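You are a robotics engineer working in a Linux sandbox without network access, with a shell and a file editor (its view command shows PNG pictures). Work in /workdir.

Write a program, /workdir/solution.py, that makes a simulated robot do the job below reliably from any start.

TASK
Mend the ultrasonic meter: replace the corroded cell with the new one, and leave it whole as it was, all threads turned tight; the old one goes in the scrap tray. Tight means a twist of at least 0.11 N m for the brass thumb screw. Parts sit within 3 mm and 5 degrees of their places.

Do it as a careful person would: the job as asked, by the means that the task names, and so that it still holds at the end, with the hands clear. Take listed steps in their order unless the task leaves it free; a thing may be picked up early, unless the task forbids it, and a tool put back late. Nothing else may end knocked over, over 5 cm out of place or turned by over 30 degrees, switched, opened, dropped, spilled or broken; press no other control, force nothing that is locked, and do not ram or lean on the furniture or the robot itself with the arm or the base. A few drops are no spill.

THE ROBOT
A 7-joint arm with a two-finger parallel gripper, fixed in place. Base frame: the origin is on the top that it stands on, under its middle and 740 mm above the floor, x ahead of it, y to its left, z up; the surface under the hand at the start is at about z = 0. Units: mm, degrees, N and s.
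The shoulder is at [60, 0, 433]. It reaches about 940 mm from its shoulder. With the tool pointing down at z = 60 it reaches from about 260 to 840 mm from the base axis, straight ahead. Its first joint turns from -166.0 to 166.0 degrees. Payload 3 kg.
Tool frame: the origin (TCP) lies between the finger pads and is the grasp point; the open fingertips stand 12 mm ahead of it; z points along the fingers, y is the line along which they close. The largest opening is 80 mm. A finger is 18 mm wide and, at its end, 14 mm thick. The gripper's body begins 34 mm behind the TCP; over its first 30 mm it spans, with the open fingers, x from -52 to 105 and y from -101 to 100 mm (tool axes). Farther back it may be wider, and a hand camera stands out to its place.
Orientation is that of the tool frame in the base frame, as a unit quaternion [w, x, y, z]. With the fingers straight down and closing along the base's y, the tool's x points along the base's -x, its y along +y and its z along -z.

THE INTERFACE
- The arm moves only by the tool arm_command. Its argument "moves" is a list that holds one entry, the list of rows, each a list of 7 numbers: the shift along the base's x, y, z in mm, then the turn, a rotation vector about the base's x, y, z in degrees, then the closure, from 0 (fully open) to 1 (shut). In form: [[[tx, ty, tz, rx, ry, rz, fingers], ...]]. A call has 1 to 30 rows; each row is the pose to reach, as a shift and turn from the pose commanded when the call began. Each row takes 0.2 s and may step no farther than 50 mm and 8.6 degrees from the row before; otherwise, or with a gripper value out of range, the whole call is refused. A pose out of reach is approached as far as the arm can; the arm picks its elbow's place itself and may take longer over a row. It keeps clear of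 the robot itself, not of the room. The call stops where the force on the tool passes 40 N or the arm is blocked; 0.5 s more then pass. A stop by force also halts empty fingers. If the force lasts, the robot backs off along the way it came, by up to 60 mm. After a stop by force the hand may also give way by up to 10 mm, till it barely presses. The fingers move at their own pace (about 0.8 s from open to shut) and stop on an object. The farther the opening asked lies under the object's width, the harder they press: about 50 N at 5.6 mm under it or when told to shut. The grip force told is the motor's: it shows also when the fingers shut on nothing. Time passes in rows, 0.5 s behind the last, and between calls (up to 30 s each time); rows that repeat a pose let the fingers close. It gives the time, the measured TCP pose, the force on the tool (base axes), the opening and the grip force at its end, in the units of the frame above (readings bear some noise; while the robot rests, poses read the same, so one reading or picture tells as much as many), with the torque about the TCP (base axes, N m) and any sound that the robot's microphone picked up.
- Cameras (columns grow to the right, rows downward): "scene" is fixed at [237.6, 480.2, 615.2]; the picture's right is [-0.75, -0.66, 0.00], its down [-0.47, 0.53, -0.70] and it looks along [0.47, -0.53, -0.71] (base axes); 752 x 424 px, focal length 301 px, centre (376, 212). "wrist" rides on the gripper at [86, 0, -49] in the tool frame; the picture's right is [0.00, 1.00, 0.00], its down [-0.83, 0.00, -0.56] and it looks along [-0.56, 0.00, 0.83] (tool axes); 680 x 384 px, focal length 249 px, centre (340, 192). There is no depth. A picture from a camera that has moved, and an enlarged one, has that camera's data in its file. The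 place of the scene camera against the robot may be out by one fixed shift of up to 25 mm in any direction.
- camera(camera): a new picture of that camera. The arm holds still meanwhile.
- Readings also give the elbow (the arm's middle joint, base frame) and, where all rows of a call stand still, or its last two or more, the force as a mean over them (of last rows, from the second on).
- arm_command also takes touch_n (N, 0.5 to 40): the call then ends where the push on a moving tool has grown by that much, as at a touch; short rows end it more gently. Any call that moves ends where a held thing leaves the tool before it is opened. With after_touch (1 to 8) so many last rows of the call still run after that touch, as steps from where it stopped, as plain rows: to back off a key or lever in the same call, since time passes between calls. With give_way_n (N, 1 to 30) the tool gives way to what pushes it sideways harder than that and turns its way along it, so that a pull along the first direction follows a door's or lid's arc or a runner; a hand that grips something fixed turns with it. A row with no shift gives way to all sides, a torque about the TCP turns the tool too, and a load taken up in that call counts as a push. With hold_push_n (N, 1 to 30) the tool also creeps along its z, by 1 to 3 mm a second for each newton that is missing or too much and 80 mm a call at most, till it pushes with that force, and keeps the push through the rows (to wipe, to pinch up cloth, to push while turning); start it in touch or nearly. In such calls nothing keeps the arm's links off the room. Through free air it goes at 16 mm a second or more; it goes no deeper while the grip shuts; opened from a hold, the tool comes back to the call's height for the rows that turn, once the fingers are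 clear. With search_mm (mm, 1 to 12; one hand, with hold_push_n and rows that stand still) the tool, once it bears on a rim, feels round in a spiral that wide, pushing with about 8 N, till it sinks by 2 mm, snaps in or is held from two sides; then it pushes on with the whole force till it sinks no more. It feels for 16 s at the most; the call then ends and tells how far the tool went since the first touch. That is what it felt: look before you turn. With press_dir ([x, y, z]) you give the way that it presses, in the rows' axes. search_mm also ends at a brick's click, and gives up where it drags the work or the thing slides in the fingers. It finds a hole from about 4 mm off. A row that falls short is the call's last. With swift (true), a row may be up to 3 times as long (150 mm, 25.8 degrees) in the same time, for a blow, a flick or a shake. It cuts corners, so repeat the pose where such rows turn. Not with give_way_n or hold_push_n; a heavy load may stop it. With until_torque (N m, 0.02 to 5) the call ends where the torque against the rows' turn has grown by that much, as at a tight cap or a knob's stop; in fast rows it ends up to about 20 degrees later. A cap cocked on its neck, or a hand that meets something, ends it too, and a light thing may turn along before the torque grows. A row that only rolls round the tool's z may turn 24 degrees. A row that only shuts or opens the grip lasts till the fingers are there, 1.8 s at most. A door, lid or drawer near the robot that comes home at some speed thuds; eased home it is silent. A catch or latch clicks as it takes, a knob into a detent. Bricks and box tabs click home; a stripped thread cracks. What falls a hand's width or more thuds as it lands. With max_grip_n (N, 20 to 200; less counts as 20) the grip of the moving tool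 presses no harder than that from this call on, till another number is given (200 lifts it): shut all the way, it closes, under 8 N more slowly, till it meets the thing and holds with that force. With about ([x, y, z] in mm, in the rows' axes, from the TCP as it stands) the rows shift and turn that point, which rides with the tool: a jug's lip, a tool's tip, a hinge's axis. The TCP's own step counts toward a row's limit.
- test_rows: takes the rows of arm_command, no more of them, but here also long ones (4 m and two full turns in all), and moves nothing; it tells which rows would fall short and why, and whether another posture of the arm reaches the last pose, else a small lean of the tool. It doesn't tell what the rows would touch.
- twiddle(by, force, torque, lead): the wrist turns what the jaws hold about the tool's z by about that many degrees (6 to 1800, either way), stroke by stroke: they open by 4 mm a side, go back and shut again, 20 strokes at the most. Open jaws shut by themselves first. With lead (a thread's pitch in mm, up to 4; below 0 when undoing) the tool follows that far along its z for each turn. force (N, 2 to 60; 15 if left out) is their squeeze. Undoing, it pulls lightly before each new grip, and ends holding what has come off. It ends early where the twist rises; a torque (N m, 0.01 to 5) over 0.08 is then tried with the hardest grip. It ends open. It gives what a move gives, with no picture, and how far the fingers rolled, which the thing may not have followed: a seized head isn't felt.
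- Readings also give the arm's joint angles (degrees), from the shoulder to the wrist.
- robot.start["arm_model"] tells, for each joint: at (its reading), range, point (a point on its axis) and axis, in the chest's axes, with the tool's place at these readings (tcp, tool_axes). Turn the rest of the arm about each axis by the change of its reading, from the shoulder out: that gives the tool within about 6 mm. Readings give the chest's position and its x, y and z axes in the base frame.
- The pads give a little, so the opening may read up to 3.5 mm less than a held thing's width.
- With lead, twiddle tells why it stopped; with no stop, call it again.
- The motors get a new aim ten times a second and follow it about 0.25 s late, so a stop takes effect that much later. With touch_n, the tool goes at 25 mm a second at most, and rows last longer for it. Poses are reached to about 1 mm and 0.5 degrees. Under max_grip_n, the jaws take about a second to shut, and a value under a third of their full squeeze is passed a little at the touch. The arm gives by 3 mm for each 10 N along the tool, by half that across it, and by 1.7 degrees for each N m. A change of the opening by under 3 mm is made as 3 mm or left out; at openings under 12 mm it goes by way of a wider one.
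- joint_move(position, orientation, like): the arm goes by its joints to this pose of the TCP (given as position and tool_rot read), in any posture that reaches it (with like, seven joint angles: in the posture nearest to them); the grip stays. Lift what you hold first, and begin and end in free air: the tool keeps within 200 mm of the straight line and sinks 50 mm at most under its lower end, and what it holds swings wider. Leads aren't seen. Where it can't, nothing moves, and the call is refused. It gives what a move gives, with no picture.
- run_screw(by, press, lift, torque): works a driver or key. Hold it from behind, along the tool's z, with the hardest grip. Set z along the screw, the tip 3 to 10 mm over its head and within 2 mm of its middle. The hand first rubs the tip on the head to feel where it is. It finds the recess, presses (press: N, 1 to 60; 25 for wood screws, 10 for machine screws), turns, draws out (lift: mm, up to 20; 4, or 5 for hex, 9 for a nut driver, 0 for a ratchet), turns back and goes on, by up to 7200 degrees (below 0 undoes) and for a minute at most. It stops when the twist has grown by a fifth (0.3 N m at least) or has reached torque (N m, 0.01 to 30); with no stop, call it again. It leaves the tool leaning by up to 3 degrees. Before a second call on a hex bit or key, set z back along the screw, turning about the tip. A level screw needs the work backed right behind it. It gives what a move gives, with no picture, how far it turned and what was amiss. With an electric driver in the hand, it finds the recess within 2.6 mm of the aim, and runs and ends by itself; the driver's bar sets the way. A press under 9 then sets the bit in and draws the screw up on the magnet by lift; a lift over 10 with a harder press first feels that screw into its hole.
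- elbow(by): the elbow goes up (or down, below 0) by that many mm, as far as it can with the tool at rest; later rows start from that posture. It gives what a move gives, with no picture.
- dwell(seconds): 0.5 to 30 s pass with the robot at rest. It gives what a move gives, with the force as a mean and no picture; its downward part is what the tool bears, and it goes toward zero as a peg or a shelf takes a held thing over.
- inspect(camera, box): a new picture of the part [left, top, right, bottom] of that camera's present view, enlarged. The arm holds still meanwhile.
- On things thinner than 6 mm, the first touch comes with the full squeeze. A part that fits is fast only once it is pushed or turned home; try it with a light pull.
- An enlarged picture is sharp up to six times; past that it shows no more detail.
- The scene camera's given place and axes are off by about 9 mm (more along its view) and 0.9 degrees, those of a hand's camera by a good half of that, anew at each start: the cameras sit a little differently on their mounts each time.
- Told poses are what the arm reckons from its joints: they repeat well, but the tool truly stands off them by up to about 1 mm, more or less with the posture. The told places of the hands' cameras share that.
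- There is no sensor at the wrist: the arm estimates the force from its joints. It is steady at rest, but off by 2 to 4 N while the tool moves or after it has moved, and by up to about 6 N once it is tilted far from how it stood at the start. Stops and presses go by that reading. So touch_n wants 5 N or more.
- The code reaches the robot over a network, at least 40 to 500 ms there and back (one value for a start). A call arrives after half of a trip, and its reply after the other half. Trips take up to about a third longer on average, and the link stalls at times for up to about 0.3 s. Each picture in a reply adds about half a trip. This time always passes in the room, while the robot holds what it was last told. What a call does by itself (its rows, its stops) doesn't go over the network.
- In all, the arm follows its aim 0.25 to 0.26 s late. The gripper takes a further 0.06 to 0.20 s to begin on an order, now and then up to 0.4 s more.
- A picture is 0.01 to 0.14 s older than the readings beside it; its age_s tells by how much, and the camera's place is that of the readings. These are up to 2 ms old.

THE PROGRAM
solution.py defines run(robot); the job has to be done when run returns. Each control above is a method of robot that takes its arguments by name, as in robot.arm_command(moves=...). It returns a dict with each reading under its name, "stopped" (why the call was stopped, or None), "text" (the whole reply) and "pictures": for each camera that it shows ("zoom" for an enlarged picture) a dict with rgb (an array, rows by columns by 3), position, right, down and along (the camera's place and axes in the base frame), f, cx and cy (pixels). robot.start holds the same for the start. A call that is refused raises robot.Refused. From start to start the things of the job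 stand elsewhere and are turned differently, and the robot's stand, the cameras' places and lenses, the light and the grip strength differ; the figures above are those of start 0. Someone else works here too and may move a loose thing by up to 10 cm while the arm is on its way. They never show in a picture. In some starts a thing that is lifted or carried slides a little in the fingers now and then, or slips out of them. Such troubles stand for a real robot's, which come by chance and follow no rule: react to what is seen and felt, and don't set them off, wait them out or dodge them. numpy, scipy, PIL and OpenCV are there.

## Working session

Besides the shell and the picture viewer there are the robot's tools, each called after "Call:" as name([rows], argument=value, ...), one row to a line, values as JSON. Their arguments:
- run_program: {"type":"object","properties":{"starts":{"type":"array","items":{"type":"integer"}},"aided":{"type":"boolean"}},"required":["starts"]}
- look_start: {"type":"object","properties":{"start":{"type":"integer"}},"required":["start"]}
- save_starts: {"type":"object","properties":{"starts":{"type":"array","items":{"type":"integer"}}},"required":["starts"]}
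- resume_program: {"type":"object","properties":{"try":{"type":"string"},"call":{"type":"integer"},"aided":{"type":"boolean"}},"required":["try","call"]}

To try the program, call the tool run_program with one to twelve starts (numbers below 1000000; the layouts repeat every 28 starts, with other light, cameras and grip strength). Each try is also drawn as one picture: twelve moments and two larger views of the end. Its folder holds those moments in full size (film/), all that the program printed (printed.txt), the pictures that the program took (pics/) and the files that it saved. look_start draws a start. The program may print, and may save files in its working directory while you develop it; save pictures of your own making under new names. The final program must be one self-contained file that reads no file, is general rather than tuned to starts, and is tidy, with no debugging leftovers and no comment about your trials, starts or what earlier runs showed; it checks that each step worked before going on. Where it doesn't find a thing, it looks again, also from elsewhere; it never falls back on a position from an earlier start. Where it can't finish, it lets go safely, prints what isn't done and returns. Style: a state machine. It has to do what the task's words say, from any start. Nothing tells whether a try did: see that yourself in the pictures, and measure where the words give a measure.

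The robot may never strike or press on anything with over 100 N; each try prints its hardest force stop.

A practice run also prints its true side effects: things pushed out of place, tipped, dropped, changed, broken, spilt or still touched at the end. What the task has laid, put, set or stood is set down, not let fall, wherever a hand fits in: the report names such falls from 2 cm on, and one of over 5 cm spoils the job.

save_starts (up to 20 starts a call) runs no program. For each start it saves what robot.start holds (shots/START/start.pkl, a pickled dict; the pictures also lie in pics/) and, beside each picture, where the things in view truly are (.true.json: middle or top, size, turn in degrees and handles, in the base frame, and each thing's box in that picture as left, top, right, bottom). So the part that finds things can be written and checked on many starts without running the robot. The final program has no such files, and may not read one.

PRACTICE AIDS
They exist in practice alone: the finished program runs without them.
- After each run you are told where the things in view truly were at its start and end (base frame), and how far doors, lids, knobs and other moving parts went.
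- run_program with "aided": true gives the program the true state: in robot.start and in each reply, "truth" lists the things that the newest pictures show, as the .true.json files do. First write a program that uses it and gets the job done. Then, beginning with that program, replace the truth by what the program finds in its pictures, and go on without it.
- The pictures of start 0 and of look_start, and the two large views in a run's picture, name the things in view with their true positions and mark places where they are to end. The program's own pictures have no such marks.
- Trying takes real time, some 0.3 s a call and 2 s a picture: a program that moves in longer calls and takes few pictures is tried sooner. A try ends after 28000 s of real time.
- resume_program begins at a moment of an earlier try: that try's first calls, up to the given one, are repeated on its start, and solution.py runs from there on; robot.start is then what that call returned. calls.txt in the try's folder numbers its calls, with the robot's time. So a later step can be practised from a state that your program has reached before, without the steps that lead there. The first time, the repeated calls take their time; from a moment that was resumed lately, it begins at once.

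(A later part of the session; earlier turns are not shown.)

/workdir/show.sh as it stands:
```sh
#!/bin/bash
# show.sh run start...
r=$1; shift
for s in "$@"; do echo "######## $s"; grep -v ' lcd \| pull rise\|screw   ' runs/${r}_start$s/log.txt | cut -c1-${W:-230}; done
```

```bash
cd /workdir; W=220 ./show.sh 035 16; for s in 10 12 13 14 15 16 19 21; do echo $s; grep 'screw torque\|pull rise' runs/035_start$s/log.txt | cut -c1-330; done
```

```text
######## 16
   0.0 == locate_meter (call 0)
   5.8 == survey (call 5)
  30.5 calibrated strain=0.72 mount=[-3.21, -1.37, 9.35, 0.3, 0.41, 0.45] meter=(490.0 342.1 0.0 y-179.8 p0.0 r0.0)   TRUE ery cover [490.0, 342.0, 92.0] y180.0 t0
  30.5 survey leaflet=(615.1 76.8 0.0 y-179.3 p0.0 r0.0) tray=(717.6 222.7 0.0 y179.6 p-0.0 r0.0) new=(360.6 444.5 10.5 y5.8 p-0.5 r0.0)   TRUE new cell [360.0, 445.0, 9.0] y6.0 t0 | crap tray [720.0, 220.0, 15.0] y180.0
  30.5 == undo_screw (call 21)
 107.1 screw state=loose   TRUE umb screw [534.0, 342.0, 97.0] y-180.0 t0 | umb screw [446.0, 342.0, 101.0] y15.0 t0
 108.0 == undo_screw (call 49)
 180.4 screw state=loose   TRUE umb screw [534.0, 342.0, 101.0] y13.0 t0 | umb screw [446.0, 342.0, 101.0] y15.0 t0
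 181.3 == fetch_cover (call 77)
 184.3 seen cover=(490.2 342.1 77.9 y-179.8 p-0.1 r-0.1)   TRUE ery cover [490.0, 342.0, 92.0] y-180.0 t0
 191.5 == park_cover (call 85)
 191.5 held cover=(489.8 341.6 107.6 y180.0 p0.1 r-0.3) guess=(490.3 342.4 107.8 y-179.7 p-0.1 r0.1)   TRUE ery cover [490.0, 342.0, 122.0] y180.0 t0
 196.3 held cover=(490.3 285.1 108.6 y-179.9 p-0.1 r0.2) guess=(490.3 284.8 108.4 y-179.9 p-0.1 r0.2)   TRUE ery cover [490.0, 285.0, 123.0] y180.0 t0
 199.0 held cover=(490.7 285.5 93.9 y-179.9 p-0.0 r-0.3) guess=(490.7 285.5 93.7 y180.0 p0.1 r-0.2)   TRUE ery cover [490.0, 285.0, 108.0] y180.0 t0
 204.2 seen cover=(490.3 285.3 83.9 y180.0 p-0.2 r-0.0)   TRUE ery cover [490.0, 285.0, 98.0] y180.0 t0
 204.2 == pull_old_cell (call 97)
 212.1 == bin_old_cell (call 102)
 217.2 seen tray=(721.9 220.1 0.0 y0.9 p0.0 r0.0)   TRUE crap tray [720.0, 220.0, 15.0] y180.0 t0
 224.2 == check_tray (call 108)
 225.3 binned old=(721.7 219.8 16.3 y-179.0 p-0.1 r-0.2) area=604   TRUE oded cell [721.0, 219.0, 13.0] y-179.0 t5
 225.3 == fetch_cell (call 110)
 228.8 rough cell=(360.2 445.2 9.4 y6.7 p-0.4 r-0.0) cost=4.50   TRUE new cell [360.0, 445.0, 9.0] y6.0 t0
 235.5 fine cell=(360.5 445.0 9.0 y6.4 p0.1 r0.0) share=0.80 cost=4.50 tool=(360.5 445.0 13.5 y6.4 p0.1 r0.0) opening=34 width=18.00   TRUE new cell [360.0, 445.0, 9.0] y6.0 t0
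 241.8 == insert_cell (call 119)
 249.2 held cell=(490.2 386.2 125.0 y-179.1 p-0.4 r7.2) guess=(489.5 386.9 125.2 y-179.5 p0.1 r7.2)   TRUE new cell [490.0, 386.0, 125.0] y-179.0 t5
 250.9 held cell=(490.3 342.0 125.3 y179.9 p0.0 r7.2) guess=(490.2 341.8 125.4 y-179.9 p-0.0 r7.2)   TRUE new cell [490.0, 342.0, 125.0] y180.0 t5
 252.1 held cell=(489.4 342.1 112.4 y179.9 p-0.0 r7.2) guess=(489.2 342.0 112.1 y179.9 p0.0 r7.2)   TRUE new cell [489.0, 342.0, 112.0] y180.0 t5
 256.1 pressed cell=(490.5 342.5 90.5 y-179.8 p-0.3 r6.7) force=[-4.1, -4.7, 14.5]   TRUE new cell [490.0, 342.0, 91.0] y180.0 t5
 258.9 == check_cell (call 131)
 265.3 seated proud=0.18 cell=(490.3 342.0 91.5 y-180.0 p-0.3 r-0.0)   TRUE new cell [490.0, 342.0, 91.0] y180.0 t6
 265.3 == fetch_cover (call 137)
 269.3 seen cover=(490.2 285.3 83.8 y180.0 p-0.2 r-0.1)   TRUE ery cover [490.0, 285.0, 98.0] y180.0 t0
 277.0 == seat_cover (call 146)
 277.0 held cover=(490.5 284.5 107.6 y-179.9 p-0.0 r-0.3) guess=(490.4 285.0 108.0 y179.8 p-0.2 r-0.1)   TRUE ery cover [490.0, 284.0, 122.0] y180.0 t0
     #149 arm_command t279.9 p[490.3, 311.8, 131.6] F[0.2, -2.4, 0.8] w17.6 g0.0 J7 15 stopped in row 7: the held thing left the tool; the commanded pose is  
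       !! Dropped ('cover',) at ['seat_cover:1380', 'set_cover_down:1360', 'ease_cover:1347', 'feel:899', 'follow:885', 'rows:875']
 279.9 == back_off (call 149)
 282.6 == fetch_cover (call 151)
 287.2 seen cover=(488.9 301.9 86.2 y179.3 p-0.1 r10.3)   TRUE ery cover [489.0, 304.0, 100.0] y179.0 t10
 295.7 == seat_cover (call 161)
 295.7 held cover=None guess=(488.7 308.1 107.8 y179.5 p0.1 r-1.7)   TRUE ery cover [488.0, 306.0, 122.0] y180.0 t10
 301.4 held cover=None guess=(489.3 342.7 107.5 y-179.5 p-0.0 r-0.1)   TRUE ery cover [489.0, 341.0, 122.0] y-179.0 t12
 306.4 held cover=None guess=(490.0 345.7 88.1 y-179.9 p-0.0 r-0.6)   TRUE ery cover [489.0, 343.0, 102.0] y-180.0 t10
 310.9 held cover=None guess=(490.1 345.3 88.3 y-179.9 p-0.0 r-0.7)   TRUE ery cover [490.0, 343.0, 103.0] y-180.0 t10
 314.5 held cover=(493.0 344.5 93.0 y-176.5 p-21.4 r0.2) guess=(490.5 345.5 89.1 y-179.9 p-0.0 r-0.7)   TRUE ery cover [490.0, 343.0, 103.0] y-180.0 t10
     #176 arm_command t319.8 p[497.8, 344.5, 117.8] F[-3.5, -0.7, 1.6] w44.4 g37.6 J7 16 stopped in row 4: the force on the tool changed by as much as was aske 
 319.8 held cover=(490.5 342.4 90.0 y177.9 p7.7 r0.3) guess=(490.4 343.8 91.6 y-179.2 p-0.4 r-0.1)   TRUE ery cover [492.0, 343.0, 101.0] y177.0 t9
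 324.3 held cover=(490.9 343.3 83.1 y179.8 p0.4 r1.1) guess=(490.5 342.3 86.9 y179.9 p0.1 r-0.0)   TRUE ery cover [491.0, 343.0, 98.0] y179.0 t4
       !! Blocked ('the cover does not get to its place',) at ['seat_cover:1380', 'set_cover_down:1361', 'ease_cover:1351']
 324.3 == back_off (call 180)
 327.9 == park_cover (call 181)
 327.9 held cover=(491.0 343.0 118.1 y179.7 p0.4 r2.1) guess=(491.1 343.4 118.0 y179.8 p0.4 r1.1)   TRUE ery cover [491.0, 343.0, 133.0] y179.0 t4
 334.4 held cover=(490.3 284.7 108.6 y-179.8 p0.2 r0.7) guess=(490.3 285.2 108.1 y-179.8 p0.1 r-0.1)   TRUE ery cover [490.0, 285.0, 123.0] y180.0 t2
 338.8 held cover=(489.8 285.5 93.8 y-180.0 p-0.5 r0.4) guess=(489.5 285.5 93.5 y-179.8 p-0.0 r-0.0)   TRUE ery cover [489.0, 285.0, 108.0] y180.0 t1
 345.4 seen cover=(490.7 285.1 83.9 y-179.6 p-0.2 r0.1)   TRUE ery cover [490.0, 285.0, 98.0] y-180.0 t0
 345.4 == fetch_cover (call 193)
 348.6 seen cover=(490.8 285.5 83.6 y-179.6 p-0.2 r-0.1)   TRUE ery cover [490.0, 285.0, 98.0] y-180.0 t0
 356.3 == seat_cover (call 202)
 356.3 held cover=(490.2 285.2 108.1 y-179.4 p0.0 r-0.3) guess=(490.7 285.9 108.0 y-179.5 p-0.2 r-0.1)   TRUE ery cover [490.0, 285.0, 122.0] y-180.0 t0
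 361.1 held cover=(490.2 342.4 107.6 y-179.9 p0.2 r-0.2) guess=(490.3 342.2 107.6 y-179.8 p0.0 r-0.2)   TRUE ery cover [490.0, 342.0, 122.0] y180.0 t0
 364.2 held cover=(490.6 341.9 86.6 y-179.9 p0.0 r0.3) guess=(490.4 342.0 86.7 y-179.9 p-0.1 r0.1)   TRUE ery cover [490.0, 342.0, 101.0] y180.0 t1
 369.1 seen cover=(490.2 342.1 77.8 y-180.0 p-0.0 r-0.0)   TRUE ery cover [490.0, 342.0, 92.0] y180.0 t0
 369.1 == start_screw (call 214)
     #224 arm_command t395.8 p[445.9, 342.3, 123.0] F[-1.6, -0.7, -0.1] w16.9 g42.0 J7 -151 stopped in row 4: the force on the tool changed by as much as was aske 
 397.7 screw state=started   TRUE umb screw [534.0, 342.0, 101.0] y15.0 t0 | umb screw [446.0, 342.0, 100.0] y-95.0 t0
 398.7 == start_screw (call 227)
     #236 arm_command t419.9 p[534.1, 342.2, 123.7] F[-1.3, -1.1, 1.0] w16.7 g41.9 J7 -154 stopped in row 4: the force on the tool changed by as much as was aske 
 422.0 screw state=started   TRUE umb screw [534.0, 342.0, 100.0] y-96.0 t0 | umb screw [446.0, 342.0, 100.0] y-95.0 t0
 422.9 == tighten_screw (call 239)
     #258 twiddle t504.3 p[534.0, 342.4, 119.6] F[-0.6, -0.1, 1.2] w28.2 g0.0 J7 -36 the twist at the wrist rose to the torque asked for 
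 504.3 screw torque=0.15 words=['fingers rolled: 245.0\nstrokes: 4\nstopped: the twist at the wrist rose to the torque asked for']   TRUE umb screw [534.0, 342.0, 97.0] y-10.0 t0 | umb screw [446.0, 342.0, 100.0] y-95.0 
 507.6 screw state=tight   TRUE umb screw [534.0, 342.0, 97.0] y-19.0 t0 | umb screw [446.0, 342.0, 100.0] y-95.0 t0
 508.5 == tighten_screw (call 262)
     #280 twiddle t621.4 p[445.8, 342.4, 119.3] F[0.1, -1.2, -0.5] w28.2 g0.1 J7 -112 the twist at the wrist rose to the torque asked for 
 621.4 screw torque=0.15 words=['fingers rolled: 305.0\nstrokes: 8\nstopped: the twist at the wrist rose to the torque asked for']   TRUE umb screw [534.0, 342.0, 97.0] y-19.0 t0 | umb screw [446.0, 342.0, 97.0] y-20.0 t
 624.7 screw state=tight   TRUE umb screw [534.0, 342.0, 97.0] y-19.0 t0 | umb screw [446.0, 342.0, 97.0] y-27.0 t0
 625.6 == withdraw (call 284)
 628.4 end meter=(490.0 342.1 0.0 y-179.8 p0.0 r0.0)   TRUE ery cover [490.0, 341.0, 92.0] y-180.0 t0
10
 111.5 pull rise=3.13 force=[0.4, 0.8, -0.3] grip=36.60 
 188.8 pull rise=3.50 force=[-0.3, -0.2, -0.9] grip=36.80 
 330.7 pull rise=0.08 force=[1.0, -0.6, -0.4] grip=37.20 
 355.8 pull rise=-0.32 force=[1.0, -1.0, -0.5] grip=36.90 
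 428.8 screw torque=0.15 words=['fingers rolled: 64.0\nstrokes: 3\nstopped: the twist at the wrist rose to the torque asked for']   TRUE umb screw [534.0, 342.0, 97.0] y-9.0 t0 | umb screw [446.0, 342.0, 100.0] y-98.0 t0
 505.8 screw torque=0.15 words=['fingers rolled: 64.0\nstrokes: 3\nstopped: the twist at the wrist rose to the torque asked for']   TRUE umb screw [534.0, 342.0, 97.0] y-19.0 t0 | umb screw [446.0, 342.0, 97.0] y-18.0 t0
12
 110.1 pull rise=3.11 force=[0.6, 1.0, -1.6] grip=39.80 
 185.8 pull rise=3.86 force=[2.5, 2.3, -2.2] grip=39.50 
 329.5 pull rise=0.24 force=[0.2, 3.1, -0.8] grip=39.60 
 353.8 pull rise=-0.42 force=[0.5, 2.2, 0.0] grip=40.50 
 426.1 screw torque=0.15 words=['fingers rolled: 64.0\nstrokes: 3\nstopped: the twist at the wrist rose to the torque asked for']   TRUE umb screw [619.0, -136.0, 97.0] y-57.0 t0 | umb screw [557.0, -73.0, 100.0] y-146.0 t0
 510.9 screw torque=0.15 words=['fingers rolled: 64.0\nstrokes: 4\nstopped: the twist at the wrist rose to the torque asked for']   TRUE umb screw [619.0, -136.0, 97.0] y-67.0 t0 | umb screw [557.0, -73.0, 97.0] y-61.0 t0
13
 111.5 pull rise=3.60 force=[0.3, -1.7, -0.5] grip=50.30 
 188.6 pull rise=3.61 force=[1.4, 0.2, 0.1] grip=50.00 
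 339.2 pull rise=-0.27 force=[-1.5, -1.4, 0.2] grip=50.10 
 364.9 pull rise=0.39 force=[-0.5, 1.4, -0.4] grip=49.80 
 439.8 screw torque=0.15 words=['fingers rolled: 64.0\nstrokes: 3\nstopped: the twist at the wrist rose to the torque asked for']   TRUE umb screw [489.0, 337.0, 97.0] y34.0 t0 | umb screw [427.0, 274.0, 100.0] y-51.0 t0
 520.2 screw torque=0.15 words=['fingers rolled: 64.0\nstrokes: 3\nstopped: the twist at the wrist rose to the torque asked for']   TRUE umb screw [489.0, 337.0, 97.0] y24.0 t0 | umb screw [427.0, 274.0, 97.0] y31.0 t0
14
 108.8 pull rise=3.06 force=[-1.8, 0.5, 0.9] grip=50.00 
 184.6 pull rise=3.69 force=[-0.4, -0.5, 0.5] grip=49.60 
 333.2 pull rise=-0.29 force=[-1.9, -0.6, 0.4] grip=50.50 
 358.0 pull rise=0.20 force=[-1.5, 0.9, 0.9] grip=49.20 
 439.1 screw torque=0.15 words=['fingers rolled: 64.0\nstrokes: 4\nstopped: the twist at the wrist rose to the torque asked for']   TRUE umb screw [158.0, 534.0, 97.0] y81.0 t0 | umb screw [158.0, 446.0, 100.0] y-7.0 t0
 532.2 screw torque=0.15 words=['fingers rolled: 251.0\nstrokes: 4\nstopped: the twist at the wrist rose to the torque asked for']   TRUE umb screw [158.0, 534.0, 97.0] y71.0 t0 | umb screw [158.0, 446.0, 97.0] y81.0 t0
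15
 116.9 pull rise=3.20 force=[0.3, 1.4, 0.2] grip=39.20 
 196.6 pull rise=3.51 force=[0.8, -0.4, -0.8] grip=39.50 
 358.8 pull rise=-0.05 force=[-0.5, 1.9, -1.0] grip=39.00 
 385.0 pull rise=0.22 force=[-0.7, 0.0, -0.8] grip=39.20 
 461.4 screw torque=0.15 words=['fingers rolled: 89.0\nstrokes: 3\nstopped: the twist at the wrist rose to the torque asked for']   TRUE umb screw [242.0, 513.0, 97.0] y37.0 t0 | umb screw [180.0, 451.0, 100.0] y-54.0 t0
 541.2 screw torque=0.15 words=['fingers rolled: 85.0\nstrokes: 3\nstopped: the twist at the wrist rose to the torque asked for']   TRUE umb screw [242.0, 513.0, 97.0] y28.0 t0 | umb screw [180.0, 451.0, 97.0] y26.0 t0
16
 105.2 pull rise=3.39 force=[-1.5, -1.7, -0.8] grip=41.90 
 178.5 pull rise=3.48 force=[-0.3, -1.3, -0.5] grip=41.90 
 395.8 pull rise=-0.28 force=[-1.6, -0.7, -0.1] grip=42.00 
 419.9 pull rise=0.03 force=[-1.3, -1.1, 1.0] grip=41.90 
 504.3 screw torque=0.15 words=['fingers rolled: 245.0\nstrokes: 4\nstopped: the twist at the wrist rose to the torque asked for']   TRUE umb screw [534.0, 342.0, 97.0] y-10.0 t0 | umb screw [446.0, 342.0, 100.0] y-95.0 t0
 621.4 screw torque=0.15 words=['fingers rolled: 305.0\nstrokes: 8\nstopped: the twist at the wrist rose to the torque asked for']   TRUE umb screw [534.0, 342.0, 97.0] y-19.0 t0 | umb screw [446.0, 342.0, 97.0] y-20.0 t0
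19
 111.8 pull rise=3.34 force=[0.0, -2.0, 0.5] grip=48.00 
 188.4 pull rise=3.56 force=[-0.2, -2.0, -0.5] grip=47.90 
 331.4 pull rise=-0.14 force=[-0.9, -0.9, 2.4] grip=48.10 
 356.7 pull rise=-0.18 force=[-0.7, -2.0, 1.0] grip=48.10 
 433.9 screw torque=0.15 words=['fingers rolled: 127.0\nstrokes: 3\nstopped: the twist at the wrist rose to the torque asked for']   TRUE umb screw [584.0, 342.0, 97.0] y-11.0 t0 | umb screw [496.0, 342.0, 100.0] y-94.0 t0
 518.1 screw torque=0.15 words=['fingers rolled: 102.0\nstrokes: 3\nstopped: the twist at the wrist rose to the torque asked for']   TRUE umb screw [584.0, 342.0, 97.0] y-21.0 t0 | umb screw [496.0, 342.0, 97.0] y-13.0 t0
21
 109.8 pull rise=3.31 force=[0.4, 2.0, 0.0] grip=40.10 
 185.9 pull rise=3.50 force=[-0.2, -0.7, -0.5] grip=40.20 
 337.1 pull rise=-0.20 force=[0.6, 1.2, -1.5] grip=39.80 
 361.5 pull rise=-0.13 force=[0.1, 0.5, -0.3] grip=39.70 
 443.4 screw torque=0.15 words=['fingers rolled: 141.0\nstrokes: 4\nstopped: the twist at the wrist rose to the torque asked for']   TRUE umb screw [584.0, 242.0, 97.0] y-12.0 t0 | umb screw [496.0, 242.0, 100.0] y-93.0 t0
 520.9 screw torque=0.15 words=['fingers rolled: 64.0\nstrokes: 3\nstopped: the twist at the wrist rose to the torque asked for']   TRUE umb screw [584.0, 242.0, 97.0] y-21.0 t0 | umb screw [496.0, 242.0, 97.0] y-15.0 t0
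```

```bash
cd /workdir && ls runs | tr '\n' ' '; echo; for r in runs/01[0-8]_start0; do echo "#### $r"; cut -c1-220 $r/printed.txt | head -60; done 2>/dev/null | head -260
```

```text
002_start1 004_start0 005_start0 006_start0 007_start0 008_start0 009_start0 010_start0 011_start0 012_start0 013_start0 013_start1 013_start2 013_start3 014_start0 015_start0 016_start0 016_start12 017_start0 018_start0 018_start7 019_start0 020_start0 020_start3 021_start1 021_start11 021_start2 021_start4 021_start5 021_start6 021_start8 021_start9 022_start0 023_start17 023_start18 023_start20 023_start23 023_start27 023_start7 024_start20 025_start20 026_start20 027_start20 028_start20 029_start20 030_start20 031_start23 031_start3 032_start3 033_start3 034_start3 035_start10 035_start12 035_start13 035_start14 035_start15 035_start16 035_start19 035_start21 
#### runs/010_start0
 [378.2, 320.0, 13.8] F [0.6, -0.4, -0.3] T [0.02, 0.05, 0.01] w 35.8  
 [378.2, 320.0, 13.9] F [0.6, -0.4, -0.3] T [0.04, 0.05, 0.0] w 16.6  
    new cell [379.0, 320.0, 144.0] -49.0 1
 [540.4, 191.6, 120.1] F [-0.5, -1.8, -1.9] T [0.22, -0.15, -0.17] w 16.6  
    new cell [541.0, 191.0, 114.0] 180.0 1
 [539.3, 192.0, 107.9] F [-1.1, 1.5, -0.9] T [-0.08, -0.17, -0.12] w 16.6  
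 [539.3, 192.0, 106.2] F [0.0, 0.7, -1.5] T [0.08, 0.05, -0.01] w 16.6  
 [539.1, 192.0, 104.5] F [0.1, -0.2, -1.8] T [0.21, 0.18, 0.01] w 16.6  
 [539.4, 192.3, 103.8] F [-0.3, -0.5, 0.0] T [0.28, 0.08, -0.05] w 16.6  
 [539.4, 192.3, 102.6] F [-3.5, -1.6, 3.2] T [0.16, 0.07, -0.09] w 16.6  
 [539.4, 192.2, 102.5] F [-3.5, 0.3, 4.2] T [0.2, 0.02, -0.1] w 16.6  
 [539.1, 192.5, 102.0] F [-3.4, -2.0, 6.9] T [0.29, 0.06, -0.08] w 16.6  
 [539.0, 192.5, 99.9] F [-3.2, -1.9, 5.7] T [0.22, 0.09, -0.11] w 16.6  
 [539.1, 192.0, 98.5] F [-3.5, -1.1, 4.9] T [0.11, 0.01, -0.1] w 16.6  
 [539.3, 192.1, 96.9] F [-3.4, -0.9, 5.0] T [0.11, 0.08, -0.07] w 16.6  
 [539.4, 192.1, 96.8] F [-6.3, -0.6, 9.0] T [0.14, 0.14, -0.09] w 16.6  
 [539.4, 192.1, 96.8] F [-6.0, -2.2, 11.4] T [0.09, 0.17, -0.05] w 16.6  
 [539.5, 192.1, 96.7] F [-7.7, -3.1, 16.7] T [0.11, 0.21, -0.07] w 16.6  
time: 515.0
position: [539.5, 192.1, 96.7]
tool_rot: [0.0, -0.003, 1.0, 0.001]
wrist_force: [-7.7, -3.1, 16.7]
wrist_torque: [0.11, 0.21, -0.07]
grip_width: 16.6
gripper_force: 50.2
joint angles: [18.6, 33.7, 2.5, 130.4, -4.6, 16.0, 24.8]
elbow: [290.1, 81.0, 649.9]
joints allow a turn about the tool's z of: [140.0, -270.0]
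chest position: [0.0, -0.3, 432.9]
chest axes: [[1.0, 0.0, 0.0003], [0.0, 1.0, 0.0001], [-0.0003, -0.0001, 1.0]]
    new cell [540.0, 192.0, 91.0] -180.0 1
 [539.9, 192.1, 140.0] F [0.1, 0.1, -1.4] T [0.06, -0.06, -0.25] w 25.9  
    white battery cover [541.0, 320.0, 14.0] 180.0 0
    new cell [540.0, 192.0, 91.0] -180.0 1
    brass thumb screw [585.0, 320.0, 24.0] -23.0 0
    brass thumb screw [498.0, 320.0, 24.0] 74.0 0
    corroded cell [752.0, 126.0, 13.0] -4.0 180
#### runs/011_start0
 523.5 [541.1, 319.6, 26.1] F [0.1, -0.5, -1.9] T [0.01, -0.04, -0.2] w 64.0  
 525.2 [541.2, 319.6, 26.3] F [-0.1, -0.3, -1.8] T [-0.02, -0.08, -0.2] w 44.5  
    ry cover [542.0, 320.0, 14.0] 179.0 0 | mb screw [586.0, 319.0, 24.0] -22.0 0 | mb screw [498.0, 320.0, 24.0] 74.0 0 | rap tray [769.0, 86.0, 15.0] 176.0 0
 531.3 [539.8, 192.7, 134.7] F [0.6, -0.9, -1.5] T [0.17, 0.03, -0.07] w 44.5  
    ry cover [540.0, 192.0, 123.0] 179.0 0 | mb screw [585.0, 192.0, 128.0] -22.0 0 | mb screw [497.0, 194.0, 128.0] 74.0 0 | rap tray [769.0, 86.0, 15.0] 176.0 0
 533.4 [540.3, 191.7, 115.6] F [-0.5, -1.0, -2.3] T [0.03, -0.22, -0.07] w 44.2  
 534.8 [540.1, 191.8, 114.2] F [0.3, -0.7, -1.9] T [-0.05, -0.03, -0.09] w 44.2  
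 536.1 [540.1, 191.8, 112.6] F [0.5, -0.7, -1.5] T [0.05, -0.01, -0.13] w 44.2  
 537.4 [540.2, 191.7, 110.9] F [0.5, -0.3, -1.6] T [0.03, -0.05, -0.01] w 44.2  
 538.7 [539.8, 192.1, 108.8] F [-1.1, 1.3, -3.6] T [0.02, -0.13, -0.01] w 44.2  
 540.0 [539.9, 192.2, 108.7] F [-0.4, 0.3, -1.5] T [0.11, -0.25, 0.01] w 44.2  
 541.3 [539.9, 192.1, 107.1] F [-0.7, 0.9, -1.0] T [0.09, -0.22, 0.03] w 44.2  
 542.6 [539.9, 192.6, 105.7] F [-0.1, -0.4, -1.0] T [0.13, -0.16, -0.12] w 44.2  
 543.9 [540.3, 192.3, 104.4] F [-1.1, -0.5, 0.3] T [0.12, -0.09, -0.02] w 44.2  
 545.2 [540.3, 192.5, 104.2] F [-2.4, -0.4, 3.5] T [0.03, -0.17, -0.05] w 44.2  
    ry cover [541.0, 192.0, 92.0] 179.0 0 | mb screw [584.0, 192.0, 101.0] -21.0 0 | mb screw [496.0, 192.0, 101.0] 75.0 0 | rap tray [769.0, 86.0, 15.0] 176.0 0
    ry cover [541.0, 192.0, 92.0] 179.0 0 | mb screw [584.0, 192.0, 101.0] -21.0 0 | mb screw [496.0, 192.0, 101.0] 75.0 0 | rap tray [769.0, 86.0, 15.0] 176.0 0
 552.2 [495.6, 191.9, 123.3] F [-0.1, -1.0, -0.5] T [0.12, -0.17, 0.0] w 36.2  
 614.9 [495.4, 191.9, 121.9] F [0.4, -0.9, -0.4] T [0.09, 0.03, -0.23] w 28.2  
   ['fingers rolled: 1020.0\nstrokes: 7']
    ry cover [541.0, 192.0, 92.0] 179.0 0 | mb screw [584.0, 192.0, 101.0] -21.0 0 | mb screw [496.0, 192.0, 99.0] 136.0 0 | rap tray [769.0, 86.0, 15.0] 176.0 0
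 675.4 [495.2, 192.0, 119.3] F [-1.8, -1.2, -0.9] T [0.19, -0.22, -0.06] w 28.2  
   ['fingers rolled: 900.0\nstrokes: 6']
    ry cover [541.0, 192.0, 92.0] 179.0 0 | mb screw [584.0, 192.0, 101.0] -21.0 0 | mb screw [496.0, 192.0, 97.0] -43.0 0 | rap tray [769.0, 86.0, 15.0] 176.0 0
 752.4 [494.6, 192.5, 117.8] F [-0.4, -0.5, -1.5] T [0.11, -0.03, -0.04] w 28.2 the twist at the wrist rose to the torque asked for 
   ['fingers rolled: 424.0\nstrokes: 10\nstopped: the twist at the wrist rose to the torque asked for']
    ry cover [541.0, 192.0, 92.0] 179.0 0 | mb screw [584.0, 192.0, 101.0] -21.0 0 | mb screw [496.0, 192.0, 97.0] 41.0 0 | rap tray [769.0, 86.0, 15.0] 176.0 0
#### runs/012_start0
 t 8.8 p [495.5, 192.3, 119.9] q [0.001, -0.502, 0.865, -0.004] F [0.7, -0.5, -0.8] T [0.21, 0.17, -0.02] w 36.5 0.0 stop None J [32.7, 26.7, -6.8, 139.4, 10.8, 14.2, -44.1]
air -1 57.49 [0.29, -0.04, 0.1]
air -1 54.41 [0.19, -0.16, 0.08]
air 1 57.13 [0.06, 0.14, -0.08]
air 1 60.0 [0.07, 0.1, 0.05]
air -1 57.23 [0.2, 0.09, -0.01]
air -1 54.41 [0.04, 0.03, -0.07]
air -1 51.18 [0.08, 0.03, -0.15]
 20.8 [495.4, 192.3, 119.7] F [-0.2, 0.2, -0.4] T [0.02, 0.06, -0.11] w 16.6  
0 48.56 [0.05, 0.01, 0.07] [-0.1, -0.6, 0.3] [177.0] 16.6 []
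1 45.18 [0.2, -0.08, 0.12] [0.8, -0.2, -0.7] [174.0] 16.6 []
2 42.2 [0.0, -0.13, 0.06] [0.4, -0.3, -0.4] [171.0] 16.6 []
3 39.41 [0.22, -0.04, 0.03] [-0.3, 0.0, -0.6] [168.0] 16.6 []
4 36.47 [0.07, -0.01, -0.02] [1.0, -1.1, 0.2] [165.0] 16.6 []
5 33.61 [-0.03, -0.04, 0.11] [0.3, -0.7, 0.2] [162.0] 16.6 []
6 30.49 [0.13, 0.2, 0.09] [1.2, -1.4, 0.0] [159.0] 16.6 []
7 27.54 [-0.01, -0.18, 0.21] [0.0, 1.8, -1.6] [156.0] 16.6 []
8 24.49 [-0.12, -0.19, 0.06] [0.1, 0.6, -0.2] [153.0] 16.6 []
9 21.68 [0.3, -0.08, 0.16] [0.0, -1.1, -1.0] [150.0] 16.6 []
10 18.64 [-0.22, -0.12, 0.17] [0.7, -0.3, 0.0] [148.0] 16.6 []
11 15.29 [-0.24, -0.05, 0.2] [0.3, -0.8, 0.6] [146.0] 16.6 []
12 12.52 [-0.13, -0.03, 0.23] [0.0, 1.5, -0.1] [146.0] 16.6 []
13 9.52 [0.35, -0.12, 0.01] [0.2, 0.1, -0.5] [145.0] 16.6 []
14 6.54 [0.55, -0.06, -0.07] [1.0, -0.2, -0.9] [145.0] 16.6 []
15 3.55 [0.05, -0.07, -0.05] [0.7, -0.4, -0.9] [145.0] 16.6 []
16 0.46 [0.23, 0.08, -0.01] [0.8, -1.8, 1.8] [145.0] 16.6 []
17 -2.52 [0.19, 0.09, 0.14] [1.0, -1.2, 3.7] [145.0] 16.6 []
18 -5.16 [0.28, -0.14, 0.09] [1.0, -1.9, 3.0] [144.0] 16.6 []
19 -8.38 [0.37, -0.07, 0.11] [0.3, -0.5, 0.5] [143.0] 16.3 []
20 -11.71 [0.15, 0.11, 0.08] [-1.5, -1.2, 2.7] [143.0] 16.6 []
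21 -14.48 [0.05, 0.05, 0.14] [1.2, -1.0, 3.2] [142.0] 16.6 []
22 -17.61 [0.25, -0.08, -0.13] [0.1, -0.7, 1.8] [142.0] 16.6 []
23 -20.73 [-0.09, -0.03, -0.08] [0.4, 0.9, 4.3] [142.0] 16.3 []
24 -23.43 [0.18, -0.12, -0.06] [0.1, -0.8, 2.5] [142.0] 16.6 []
25 -26.49 [0.06, -0.2, -0.03] [-0.4, -0.7, 2.8] [142.0] 16.6 []
26 -29.43 [0.19, -0.02, 0.08] [-0.1, -1.0, 1.2] [141.0] 16.6 []
27 -32.16 [0.12, 0.12, 0.11] [0.2, -2.1, 3.7] [140.0] 16.6 []
28 -35.28 [0.29, 0.0, 0.02] [-0.6, -2.0, 2.9] [140.0] 16.3 []
29 -38.43 [-0.01, 0.07, -0.01] [-1.6, -2.0, 4.3] [139.0] 16.6 []
#### runs/013_start0
 8.8 [496.0, 192.6, 119.6] F [1.0, -0.5, -0.8] T [0.18, 0.14, -0.03] w 36.5  
grip 49.8
0.06 22.8 [-176.0] ['fingers rolled: 2.0\nstrokes: 2\nstopped: the twist at the wrist rose to the torque asked for']
0.11 35.4 [166.0] ['fingers rolled: 11.0\nstrokes: 2\nstopped: the twist at the wrist rose to the torque asked for']
0.15 51.7 [160.0] ['fingers rolled: 44.0\nstrokes: 2\nstopped: the twist at the wrist rose to the torque asked for']
0.2 69.8 [158.0] ['fingers rolled: 120.0\nstrokes: 3']
0.3 85.7 [157.0] ['fingers rolled: 120.0\nstrokes: 3']
0.5 102.0 [156.0] ['fingers rolled: 120.0\nstrokes: 3']
1.0 118.2 [156.0] ['fingers rolled: 120.0\nstrokes: 3']
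#### runs/014_start0
 t 7.9 p [540.4, 169.2, 174.8] q [-0.002, 0.423, 0.906, 0.001] F [0.6, -0.3, -0.7] T [0.05, 0.02, 0.06] w 80.0 0.1 stop None J [38.8, 22.1, -17.6, 134.6, 15.9, 25.2, 58.0]
 t 10.9 p [530.0, 170.5, 175.3] q [0.002, 0.001, 1.0, -0.001] F [1.1, -0.3, -0.9] T [0.23, 0.03, -0.16] w 80.0 0.0 stop None J [29.2, 20.0, -8.3, 137.0, 6.8, 23.2, 15.3]
 t 14.2 p [539.7, 170.3, 175.2] q [-0.001, -0.501, 0.866, 0.002] F [0.1, -0.4, -0.1] T [0.05, 0.02, -0.03] w 80.0 0.0 stop None J [15.6, 20.8, 3.6, 135.1, -2.7, 24.2, -38.7]
 t 17.6 p [540.0, 169.3, 174.7] q [0.0, 0.866, -0.501, 0.0] F [0.7, 0.2, -0.4] T [0.11, 0.1, -0.07] w 80.0 0.0 stop None J [3.0, 21.7, 14.9, 134.9, -13.2, 24.6, -91.1]
 t 20.9 p [550.1, 170.0, 174.8] q [0.0, 1.0, -0.003, 0.002] F [-0.1, -0.3, 1.0] T [0.0, 0.06, -0.13] w 80.0 0.0 stop None J [-7.7, 24.3, 24.4, 132.6, -22.5, 26.7, -144.6]
 t 23.2 p [599.6, 170.7, 260.5] q [-0.003, 1.0, 0.002, -0.002] F [-0.3, 0.3, -0.9] T [0.11, 0.08, -0.15] w 80.0 0.1 stop None J [-12.4, 19.5, 30.1, 123.3, -14.3, 40.7, -152.9]
 t 27.3 p [539.9, 109.8, 259.5] q [-0.001, 0.708, -0.706, 0.0] F [0.6, -0.8, -0.6] T [0.2, 0.01, -0.1] w 80.0 0.0 stop None J [-6.8, 7.2, 19.3, 138.8, -4.0, 34.4, -74.5]
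 t 31.4 p [480.2, 169.8, 260.3] q [0.001, 0.0, 1.0, 0.003] F [0.5, -0.3, -0.6] T [0.14, -0.04, 0.06] w 80.0 0.0 stop None J [2.9, 1.3, 19.0, 146.4, -0.4, 32.2, 22.2]
 t 45.2 p [495.8, 191.7, 119.5] q [0.0, 0.422, 0.907, -0.002] F [0.1, -0.7, -1.6] T [0.29, -0.03, 0.05] w 28.5 0.0 stop None J [22.8, 26.5, 0.7, 139.4, -2.1, 14.3, 75.3]
turn t 48.9 p [494.7, 192.3, 120.3] q [0.0, 0.999, 0.044, -0.002] F [-1.7, 0.6, -1.1] T [0.09, -0.05, -0.03] w 16.6 50.3 stop None J [-26.3, 37.9, 42.1, 134.6, -59.0, 28.7, -120.2]
back t 52.2 p [496.0, 192.1, 119.9] q [0.001, 0.424, 0.906, -0.001] F [1.0, -0.9, -1.2] T [0.13, 0.13, -0.16] w 27.5 0.0 stop None J [21.6, 26.5, 1.6, 139.4, -3.6, 14.2, 76.8]
    mb screw [584.0, 192.0, 97.0] -180.0 0 | mb screw [496.0, 192.0, 97.0] 56.0 0
turn t 55.9 p [494.9, 192.4, 120.5] q [0.0, 0.999, 0.047, -0.003] F [-2.0, 1.9, 0.0] T [-0.02, -0.06, -0.06] w 16.6 49.9 stop None J [-26.1, 37.7, 41.9, 134.5, -58.6, 28.7, -120.7]
back t 59.2 p [495.8, 192.0, 120.4] q [0.004, 0.426, 0.905, -0.001] F [0.9, -1.7, -0.9] T [0.3, -0.11, -0.08] w 26.9 0.1 stop None J [21.6, 26.3, 1.6, 139.6, -4.1, 13.9, 77.4]
    mb screw [584.0, 192.0, 97.0] -180.0 0 | mb screw [496.0, 192.0, 98.0] -70.0 0
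turn t 62.8 p [495.0, 192.5, 121.1] q [0.0, 0.999, 0.046, 0.0] F [-1.9, 1.5, -0.4] T [0.08, 0.08, -0.13] w 16.6 50.1 stop None J [-26.2, 37.7, 42.0, 134.6, -59.1, 28.5, -120.2]
back t 66.1 p [495.5, 192.3, 121.0] q [0.003, 0.423, 0.906, 0.002] F [1.4, -1.2, -0.1] T [0.12, 0.12, -0.09] w 27.5 0.2 stop None J [21.5, 26.2, 1.7, 139.7, -3.5, 13.8, 76.5]
    mb screw [584.0, 192.0, 97.0] -180.0 0 | mb screw [496.0, 192.0, 98.0] 166.0 0
turn t 69.7 p [494.9, 192.5, 121.6] q [0.002, 0.999, 0.045, -0.002] F [-1.1, 2.1, -1.1] T [0.14, 0.09, -0.14] w 16.6 49.9 stop None J [-26.4, 37.7, 42.3, 134.6, -59.0, 28.9, -120.2]
back t 73.0 p [495.5, 192.5, 121.8] q [0.001, 0.425, 0.905, 0.0] F [0.6, -0.3, -0.8] T [0.06, 0.09, -0.1] w 26.9 0.0 stop None J [19.8, 26.2, 3.1, 139.6, -5.7, 14.2, 78.4]
    mb screw [584.0, 192.0, 97.0] -180.0 0 | mb screw [496.0, 192.0, 99.0] 41.0 0
#### runs/015_start0
 t 7.4 p [339.2, 199.1, 59.5] q [0.0, -0.705, 0.709, 0.0] F [0.9, 0.3, -0.7] T [0.02, 0.09, 0.06] w 80.0 0.1 stop None J [34.1, 31.8, 4.9, 157.2, 16.1, -9.2, -67.4]
 t 9.3 p [260.7, 200.2, 60.5] q [0.001, 0.708, -0.706, -0.001] F [0.3, -1.0, -0.7] T [0.31, -0.04, 0.03] w 80.0 0.0 stop None J [35.6, 32.7, 13.9, 165.3, 23.7, -18.7, -65.3]
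 t 11.3 p [340.1, 230.3, 80.0] q [-0.124, -0.695, 0.698, -0.121] F [-0.6, -1.4, -0.5] T [0.17, -0.28, 0.05] w 80.0 0.0 stop None J [86.2, 34.3, -32.8, 148.0, 20.0, 20.4, -54.2]
 t 15.1 p [360.4, 229.5, 119.7] q [-0.002, -0.001, 1.0, -0.003] F [-1.0, -0.3, -0.4] T [-0.02, -0.13, -0.16] w 80.0 0.0 stop None J [82.8, 25.5, -32.3, 151.2, 61.8, 15.1, -8.1]
 t 20.8 p [419.0, 276.2, 210.0] q [-0.351, 0.378, 0.842, 0.16] F [-0.6, -0.9, 0.5] T [0.01, -0.1, -0.28] w 28.5 0.2 stop None J [141.3, -34.9, -118.8, 138.5, 18.6, 41.5, 54.6]
 t 24.6 p [418.9, 276.6, 210.2] q [-0.136, -0.326, 0.863, 0.361] F [1.4, -1.4, -0.2] T [0.13, -0.04, -0.12] w 28.5 0.0 stop None J [129.5, -52.7, -110.8, 138.8, -11.3, 40.5, -13.5]
 t 28.4 p [418.6, 275.5, 210.4] q [-0.156, 0.842, -0.377, -0.353] F [1.3, -0.6, -1.5] T [0.05, 0.06, -0.09] w 28.5 0.1 stop None J [122.1, -73.3, -106.5, 136.4, -39.5, 49.8, -83.7]
#### runs/016_start0
   0.0 == locate_meter (call 0)
     #1 arm_command t1.4 p[468.9, -121.8, 379.9] F[-0.9, 0.1, -0.8] w80.0 g0.0 J7 -8 el[34, -43, 756]  
     #2 arm_command t3.9 p[525.6, 176.6, 379.9] F[1.2, -0.9, -1.2] w80.0 g0.0 J7 1 el[113, 17, 755]  
     #4 arm_command t6.8 p[544.2, 192.4, 380.4] F[0.6, -0.6, -1.3] w80.0 g0.0 J7 60 el[130, 27, 751]  
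   6.8 == survey (call 5)
     #7 arm_command t11.4 p[541.3, 189.5, 329.7] F[0.1, 0.0, -0.4] w80.0 g0.0 J7 -55 el[150, 36, 745]  
     #9 arm_command t15.7 p[542.2, 189.2, 329.9] F[0.5, -0.2, -0.8] w80.0 g0.0 J7 -170 el[150, 35, 745]  
     #11 arm_command t20.6 p[521.0, 148.6, 185.0] F[-0.6, -0.2, 0.5] w80.0 g0.0 J7 -173 el[219, 58, 712]  
  20.6 lcd share=1.00 meter=(535.0 193.2 -4.7 y179.3 p-0.3 r0.1)   TRUE ery cover [540.0, 192.0, 92.0] y180.0 t0
     #13 arm_command t24.1 p[520.3, 149.7, 170.3] F[1.4, -0.7, 0.5] w80.0 g0.0 J7 -101 el[219, 91, 703]  
  24.1 lcd share=1.00 meter=(540.3 196.9 -4.8 y179.3 p0.2 r0.6)   TRUE ery cover [540.0, 192.0, 92.0] y180.0 t0
     #15 arm_command t27.4 p[521.2, 149.1, 184.7] F[0.0, -0.7, -0.8] w80.0 g0.1 J7 -29 el[197, 119, 704]  
  27.4 lcd share=1.00 meter=(545.4 193.3 -4.4 y179.3 p0.3 r-0.1)   TRUE ery cover [540.0, 192.0, 92.0] y180.0 t0
     #17 arm_command t30.7 p[520.3, 150.0, 170.2] F[1.5, 0.0, -1.3] w80.0 g0.0 J7 40 el[189, 166, 683]  
  30.7 lcd share=1.00 meter=(542.5 187.7 -4.2 y179.4 p-0.1 r-0.6)   TRUE ery cover [540.0, 192.0, 92.0] y180.0 t0
  30.7 calibrated strain=0.42 mount=[2.78, -2.79, -6.75, -0.3, -0.29, -0.29] meter=(540.3 192.2 -0.0 y179.4 p0.0 r0.0)   TRUE ery cover [540.0, 192.0, 92.0] y180.0 t0
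       !! error OpenCV(4.12.0) /io/opencv/modules/imgproc/src/convhull.cpp:143: error: (-215:Assertion failed) total >= 0 && (depth == CV_32F || depth == CV_32S) in function 'convexHull'
 at ['survey:823', '<genexpr>:823', 'find_tray:554']
  30.7 end meter=(540.3 192.2 -0.0 y179.4 p0.0 r0.0) leaflet=(458.0 -43.0 -0.0 y177.9 p0.0 r0.0) tray=None   TRUE ery cover [540.0, 192.0, 92.0] y180.0 t0 | crap tray [770.0, 70.0, 15.0] y180.0 t0 | leaflet [461.0, -140.
Traceback (most recent call last):
  File "solution.py", line 906, in run
    try: _run(spy)
         ~~~~^^^^^
  File "solution.py", line 851, in run
    state = getattr(job, state)()
  File "solution.py", line 901, in g
    try: return f(self)
                ~^^^^^^
  File "solution.py", line 823, in survey
    trays = sorted((hit for view in pictures for hit in find_tray(view)), key=lambda hit: hit[0])
  File "solution.py", line 823, in <genexpr>
    trays = sorted((hit for view in pictures for hit in find_tray(view)), key=lambda hit: hit[0])
                                                        ~~~~~~~~~^^^^^^
  File "solution.py", line 554, in find_tray
    (x, y), sides, angle = cv2.minAreaRect(np.array(rim, np.float32)[:, :2])
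                           ~~~~~~~~~~~~~~~^^^^^^^^^^^^^^^^^^^^^^^^^^^^^^^^^^
cv2.error: OpenCV(4.12.0) /io/opencv/modules/imgproc/src/convhull.cpp:143: error: (-215:Assertion failed) total >= 0 && (depth == CV_32F || depth == CV_32S) in function 'convexHull'

#### runs/017_start0
   0.0 == locate_meter (call 0)
     #1 arm_command t1.4 p[468.8, -121.5, 379.9] F[-0.7, 0.2, -1.2] w80.0 g0.0 J7 -8 el[34, -43, 756]  
     #2 arm_command t3.9 p[526.4, 176.4, 380.1] F[0.9, -0.4, -1.2] w80.0 g0.0 J7 1 el[113, 16, 755]  
     #4 arm_command t6.8 p[543.7, 192.8, 380.0] F[0.7, -0.4, -0.9] w80.0 g0.0 J7 65 el[130, 27, 751]  
   6.8 == survey (call 5)
     #6 arm_command t8.5 p[541.9, 191.3, 340.0] F[0.4, -0.4, 0.1] w80.0 g0.0 J7 64 el[145, 34, 746]  
     #8 arm_command t12.7 p[542.2, 191.4, 339.2] F[-0.2, -1.2, -0.5] w80.0 g0.0 J7 -55 el[146, 35, 746]  
     #10 arm_command t16.9 p[542.6, 191.0, 340.6] F[0.3, -0.3, -0.4] w80.0 g0.0 J7 -170 el[146, 34, 746]  
     #12 arm_command t21.6 p[464.5, 149.1, 185.0] F[1.3, -0.4, -0.1] w80.0 g0.0 J7 -172 el[190, 53, 728]  
  21.6 lcd share=1.00 pose=(535.0 192.3 -4.1 y179.3 p-0.2 r0.0) 
     #14 arm_command t24.7 p[575.2, 145.3, 174.9] F[0.6, -0.3, -1.3] w80.0 g0.1 J7 -117 el[246, 85, 688]  
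  24.7 lcd share=1.00 pose=(538.7 197.8 -4.8 y179.3 p0.1 r0.5) 
     #16 arm_command t27.4 p[464.5, 149.1, 175.3] F[0.7, -0.6, -1.0] w80.0 g0.0 J7 -63 el[185, 88, 721]  
  27.4 lcd share=1.00 pose=(543.5 195.5 -5.5 y179.3 p0.4 r0.2) 
     #18 arm_command t30.5 p[574.4, 144.3, 190.0] F[1.1, 0.0, -0.1] w80.0 g0.1 J7 -11 el[219, 136, 684]  
  30.5 lcd share=1.00 pose=(545.7 191.7 -4.4 y179.4 p0.2 r-0.1) 
     #20 arm_command t33.1 p[465.6, 150.3, 179.5] F[0.4, -0.5, -1.1] w80.0 g0.0 J7 42 el[159, 138, 712]  
  33.1 lcd share=1.00 pose=(542.7 186.8 -3.9 y179.4 p-0.1 r-0.5) 
  33.1 calibrated strain=0.47 mount=[1.8, -2.81, -6.88, -0.27, 0.07, -0.81] meter=(539.8 192.4 -0.0 y-179.9 p0.0 r0.0)   TRUE ery cover [540.0, 192.0, 92.0] y180.0 t0
  33.1 survey leaflet=(460.1 -43.6 -0.0 y179.1 p0.0 r0.0) tray=(765.3 72.2 0.0 y-1.1 p0.0 r-0.0) cell=(378.1 320.1 9.7 y-50.7 p3.2 r-0.0)   TRUE new cell [378.0, 320.0, 9.0] y-49.0 t0 | crap tray [770.0, 70.0, 15.0] y180
  33.1 == undo_screw (call 21)
     #22 arm_command t37.1 p[465.2, 149.8, 179.6] F[0.1, -0.7, -1.0] w30.4 g0.0 J7 42 el[159, 137, 712]  
     #23 arm_command t38.4 p[495.8, 193.1, 146.2] F[0.6, -1.2, 0.2] w30.4 g0.0 J7 38 el[186, 180, 675]  
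     #24 arm_command t39.5 p[495.7, 191.1, 146.3] F[1.4, -0.4, -0.7] w30.4 g0.1 J7 37 el[186, 178, 676]  
     #25 arm_command t40.6 p[495.8, 192.9, 146.0] F[1.0, -1.1, -0.3] w30.4 g0.1 J7 38 el[186, 180, 675]  
     #26 arm_command t43.0 p[495.8, 192.3, 120.2] F[0.9, -0.5, -0.1] w30.4 g0.0 J7 34 el[201, 188, 659]  
     #27 arm_command t44.5 p[495.5, 192.0, 120.2] F[-0.2, -1.5, 0.1] w16.6 g49.5 J7 34 el[201, 188, 660]  
     #28 arm_command t50.2 p[496.0, 192.7, 120.7] F[0.4, -0.5, -0.9] w28.5 g0.2 J7 34 el[200, 190, 659]  
     #29 arm_command t51.4 p[495.4, 192.2, 120.5] F[-0.9, -2.7, -0.4] w16.6 g50.1 J7 34 el[200, 190, 659]  
     #30 arm_command t56.9 p[496.3, 192.1, 120.9] F[1.1, -0.5, -1.0] w27.8 g0.0 J7 34 el[198, 192, 658]  
     #31 arm_command t58.0 p[495.9, 191.6, 120.7] F[-0.4, -2.7, -1.1] w16.6 g49.5 J7 34 el[198, 192, 658]  
     #32 arm_command t63.5 p[496.0, 192.3, 121.0] F[0.3, 0.3, 0.2] w27.8 g0.3 J7 34 el[199, 191, 659]  
     #33 arm_command t64.8 p[495.8, 191.8, 121.1] F[-1.8, -1.6, 0.8] w16.6 g50.2 J7 34 el[199, 190, 659]  
     #34 arm_command t70.3 p[496.6, 192.6, 121.7] F[1.5, -0.3, -1.2] w27.8 g0.2 J7 33 el[198, 192, 659]  
     #35 arm_command t71.4 p[495.8, 191.8, 121.6] F[-1.0, -2.1, -0.5] w16.6 g49.7 J7 33 el[198, 191, 659]  
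     #36 arm_command t77.0 p[496.2, 192.5, 122.6] F[0.0, -1.5, -2.2] w27.5 g0.0 J7 34 el[196, 193, 659]  
     #37 arm_command t78.3 p[495.7, 191.7, 122.1] F[-1.4, -2.7, -0.6] w16.6 g49.8 J7 34 el[196, 193, 659]  
     #38 arm_command t83.8 p[496.4, 192.6, 122.7] F[0.4, -0.6, -0.9] w27.8 g0.1 J7 33 el[196, 193, 658]  
     #39 arm_command t85.2 p[495.7, 191.9, 122.4] F[-1.5, -2.4, -0.6] w16.6 g50.0 J7 33 el[196, 193, 659]  
     #40 arm_command t90.7 p[496.2, 192.5, 123.7] F[0.9, -2.1, -1.4] w27.5 g0.1 J7 33 el[196, 193, 659]  
     #41 arm_command t91.8 p[495.7, 191.8, 123.4] F[-1.6, -3.9, -0.8] w16.6 g49.8 J7 33 el[196, 192, 659]  
     #42 arm_command t97.3 p[495.7, 192.7, 123.9] F[0.2, -2.1, -0.5] w27.5 g0.1 J7 33 el[194, 194, 659]  
     #43 arm_command t98.4 p[495.4, 192.2, 123.9] F[-3.0, -4.7, 4.0] w16.3 g50.1 J7 33 el[194, 194, 659]  
     #44 arm_command t104.0 p[496.3, 192.4, 124.3] F[-0.1, 0.1, -0.9] w27.5 g0.1 J7 33 el[195, 193, 659]  
     #45 arm_command t105.3 p[495.9, 192.1, 124.6] F[-2.3, -1.8, -0.2] w16.3 g50.0 J7 34 el[194, 193, 659]  
     #46 arm_command t110.8 p[496.2, 192.6, 124.4] F[0.3, -0.9, 0.0] w28.5 g0.0 J7 34 el[193, 195, 658]  
     #47 arm_command t112.1 p[496.1, 192.5, 124.4] F[-0.1, -1.1, -0.1] w16.6 g49.9 J7 34 el[193, 195, 658]  
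     #48 arm_command t113.6 p[495.8, 192.0, 128.0] F[0.9, -1.4, -1.4] w16.6 g49.9 J7 34 el[192, 193, 661]  
 113.6 pull rise=3.60 force=[0.9, -1.4, -1.4] 
     #49 arm_command t114.7 p[496.1, 192.2, 124.3] F[-2.2, -3.2, -0.7] w16.6 g50.1 J7 34 el[193, 195, 658]  
     #50 arm_command t115.8 p[496.8, 192.8, 124.3] F[-0.1, -0.3, -0.4] w27.8 g0.0 J7 34 el[194, 195, 658]  
 115.8 screw    TRUE umb screw [584.0, 192.0, 97.0] y-180.0 t0 | umb screw [496.0, 192.0, 101.0] y9.0 t0
     #51 arm_command t117.0 p[496.4, 193.3, 148.6] F[0.0, -1.5, -1.3] w27.8 g0.1 J7 37 el[181, 184, 674]  
 117.0 == undo_screw (call 51)
     #52 arm_command t118.4 p[496.4, 193.2, 148.5] F[-0.2, -1.5, -1.3] w30.7 g0.0 J7 37 el[181, 184, 674]  
     #53 arm_command t119.9 p[583.9, 191.6, 146.3] F[-0.4, -1.0, -0.9] w30.7 g0.1 J7 39 el[224, 198, 634]  
     #54 arm_command t121.0 p[583.8, 192.6, 145.7] F[-0.1, -0.9, -1.0] w30.7 g0.0 J7 39 el[223, 200, 634]  
     #55 arm_command t123.3 p[583.8, 192.3, 120.1] F[-0.5, -1.4, -0.4] w30.7 g0.0 J7 38 el[234, 205, 618]  
     #56 arm_command t124.4 p[583.6, 192.1, 120.1] F[-0.7, -2.2, -0.2] w16.3 g50.2 J7 38 el[234, 205, 618]  
     #57 arm_command t130.1 p[584.4, 192.6, 120.4] F[-1.3, -1.3, -1.1] w28.5 g0.2 J7 38 el[233, 207, 617]  
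#### runs/018_start0
   0.0 == locate_meter (call 0)
     #1 arm_command t1.4 p[468.8, -121.5, 379.9] F[-0.7, 0.2, -1.2] w80.0 g0.0 J7 -8 el[34, -43, 756]  
     #2 arm_command t4.0 p[525.8, 176.7, 379.9] F[0.7, -0.9, -1.1] w80.0 g0.0 J7 1 el[113, 17, 755]  
     #4 arm_command t6.9 p[544.0, 193.4, 379.8] F[0.6, -0.9, -1.0] w80.0 g0.0 J7 65 el[131, 28, 751]  
   6.9 == survey (call 5)
     #6 arm_command t8.6 p[541.4, 191.3, 339.7] F[0.9, 0.5, -0.3] w80.0 g0.0 J7 65 el[145, 34, 747]  
     #8 arm_command t13.1 p[542.3, 191.1, 339.7] F[0.6, -1.6, -1.2] w80.0 g0.0 J7 -55 el[146, 34, 746]  
     #10 arm_command t17.4 p[541.8, 190.7, 339.5] F[0.6, 0.2, -0.4] w80.0 g0.1 J7 -170 el[146, 34, 746]  
     #12 arm_command t22.5 p[464.0, 149.9, 184.9] F[-0.2, -0.8, -0.1] w80.0 g0.1 J7 -171 el[189, 53, 728]  
```

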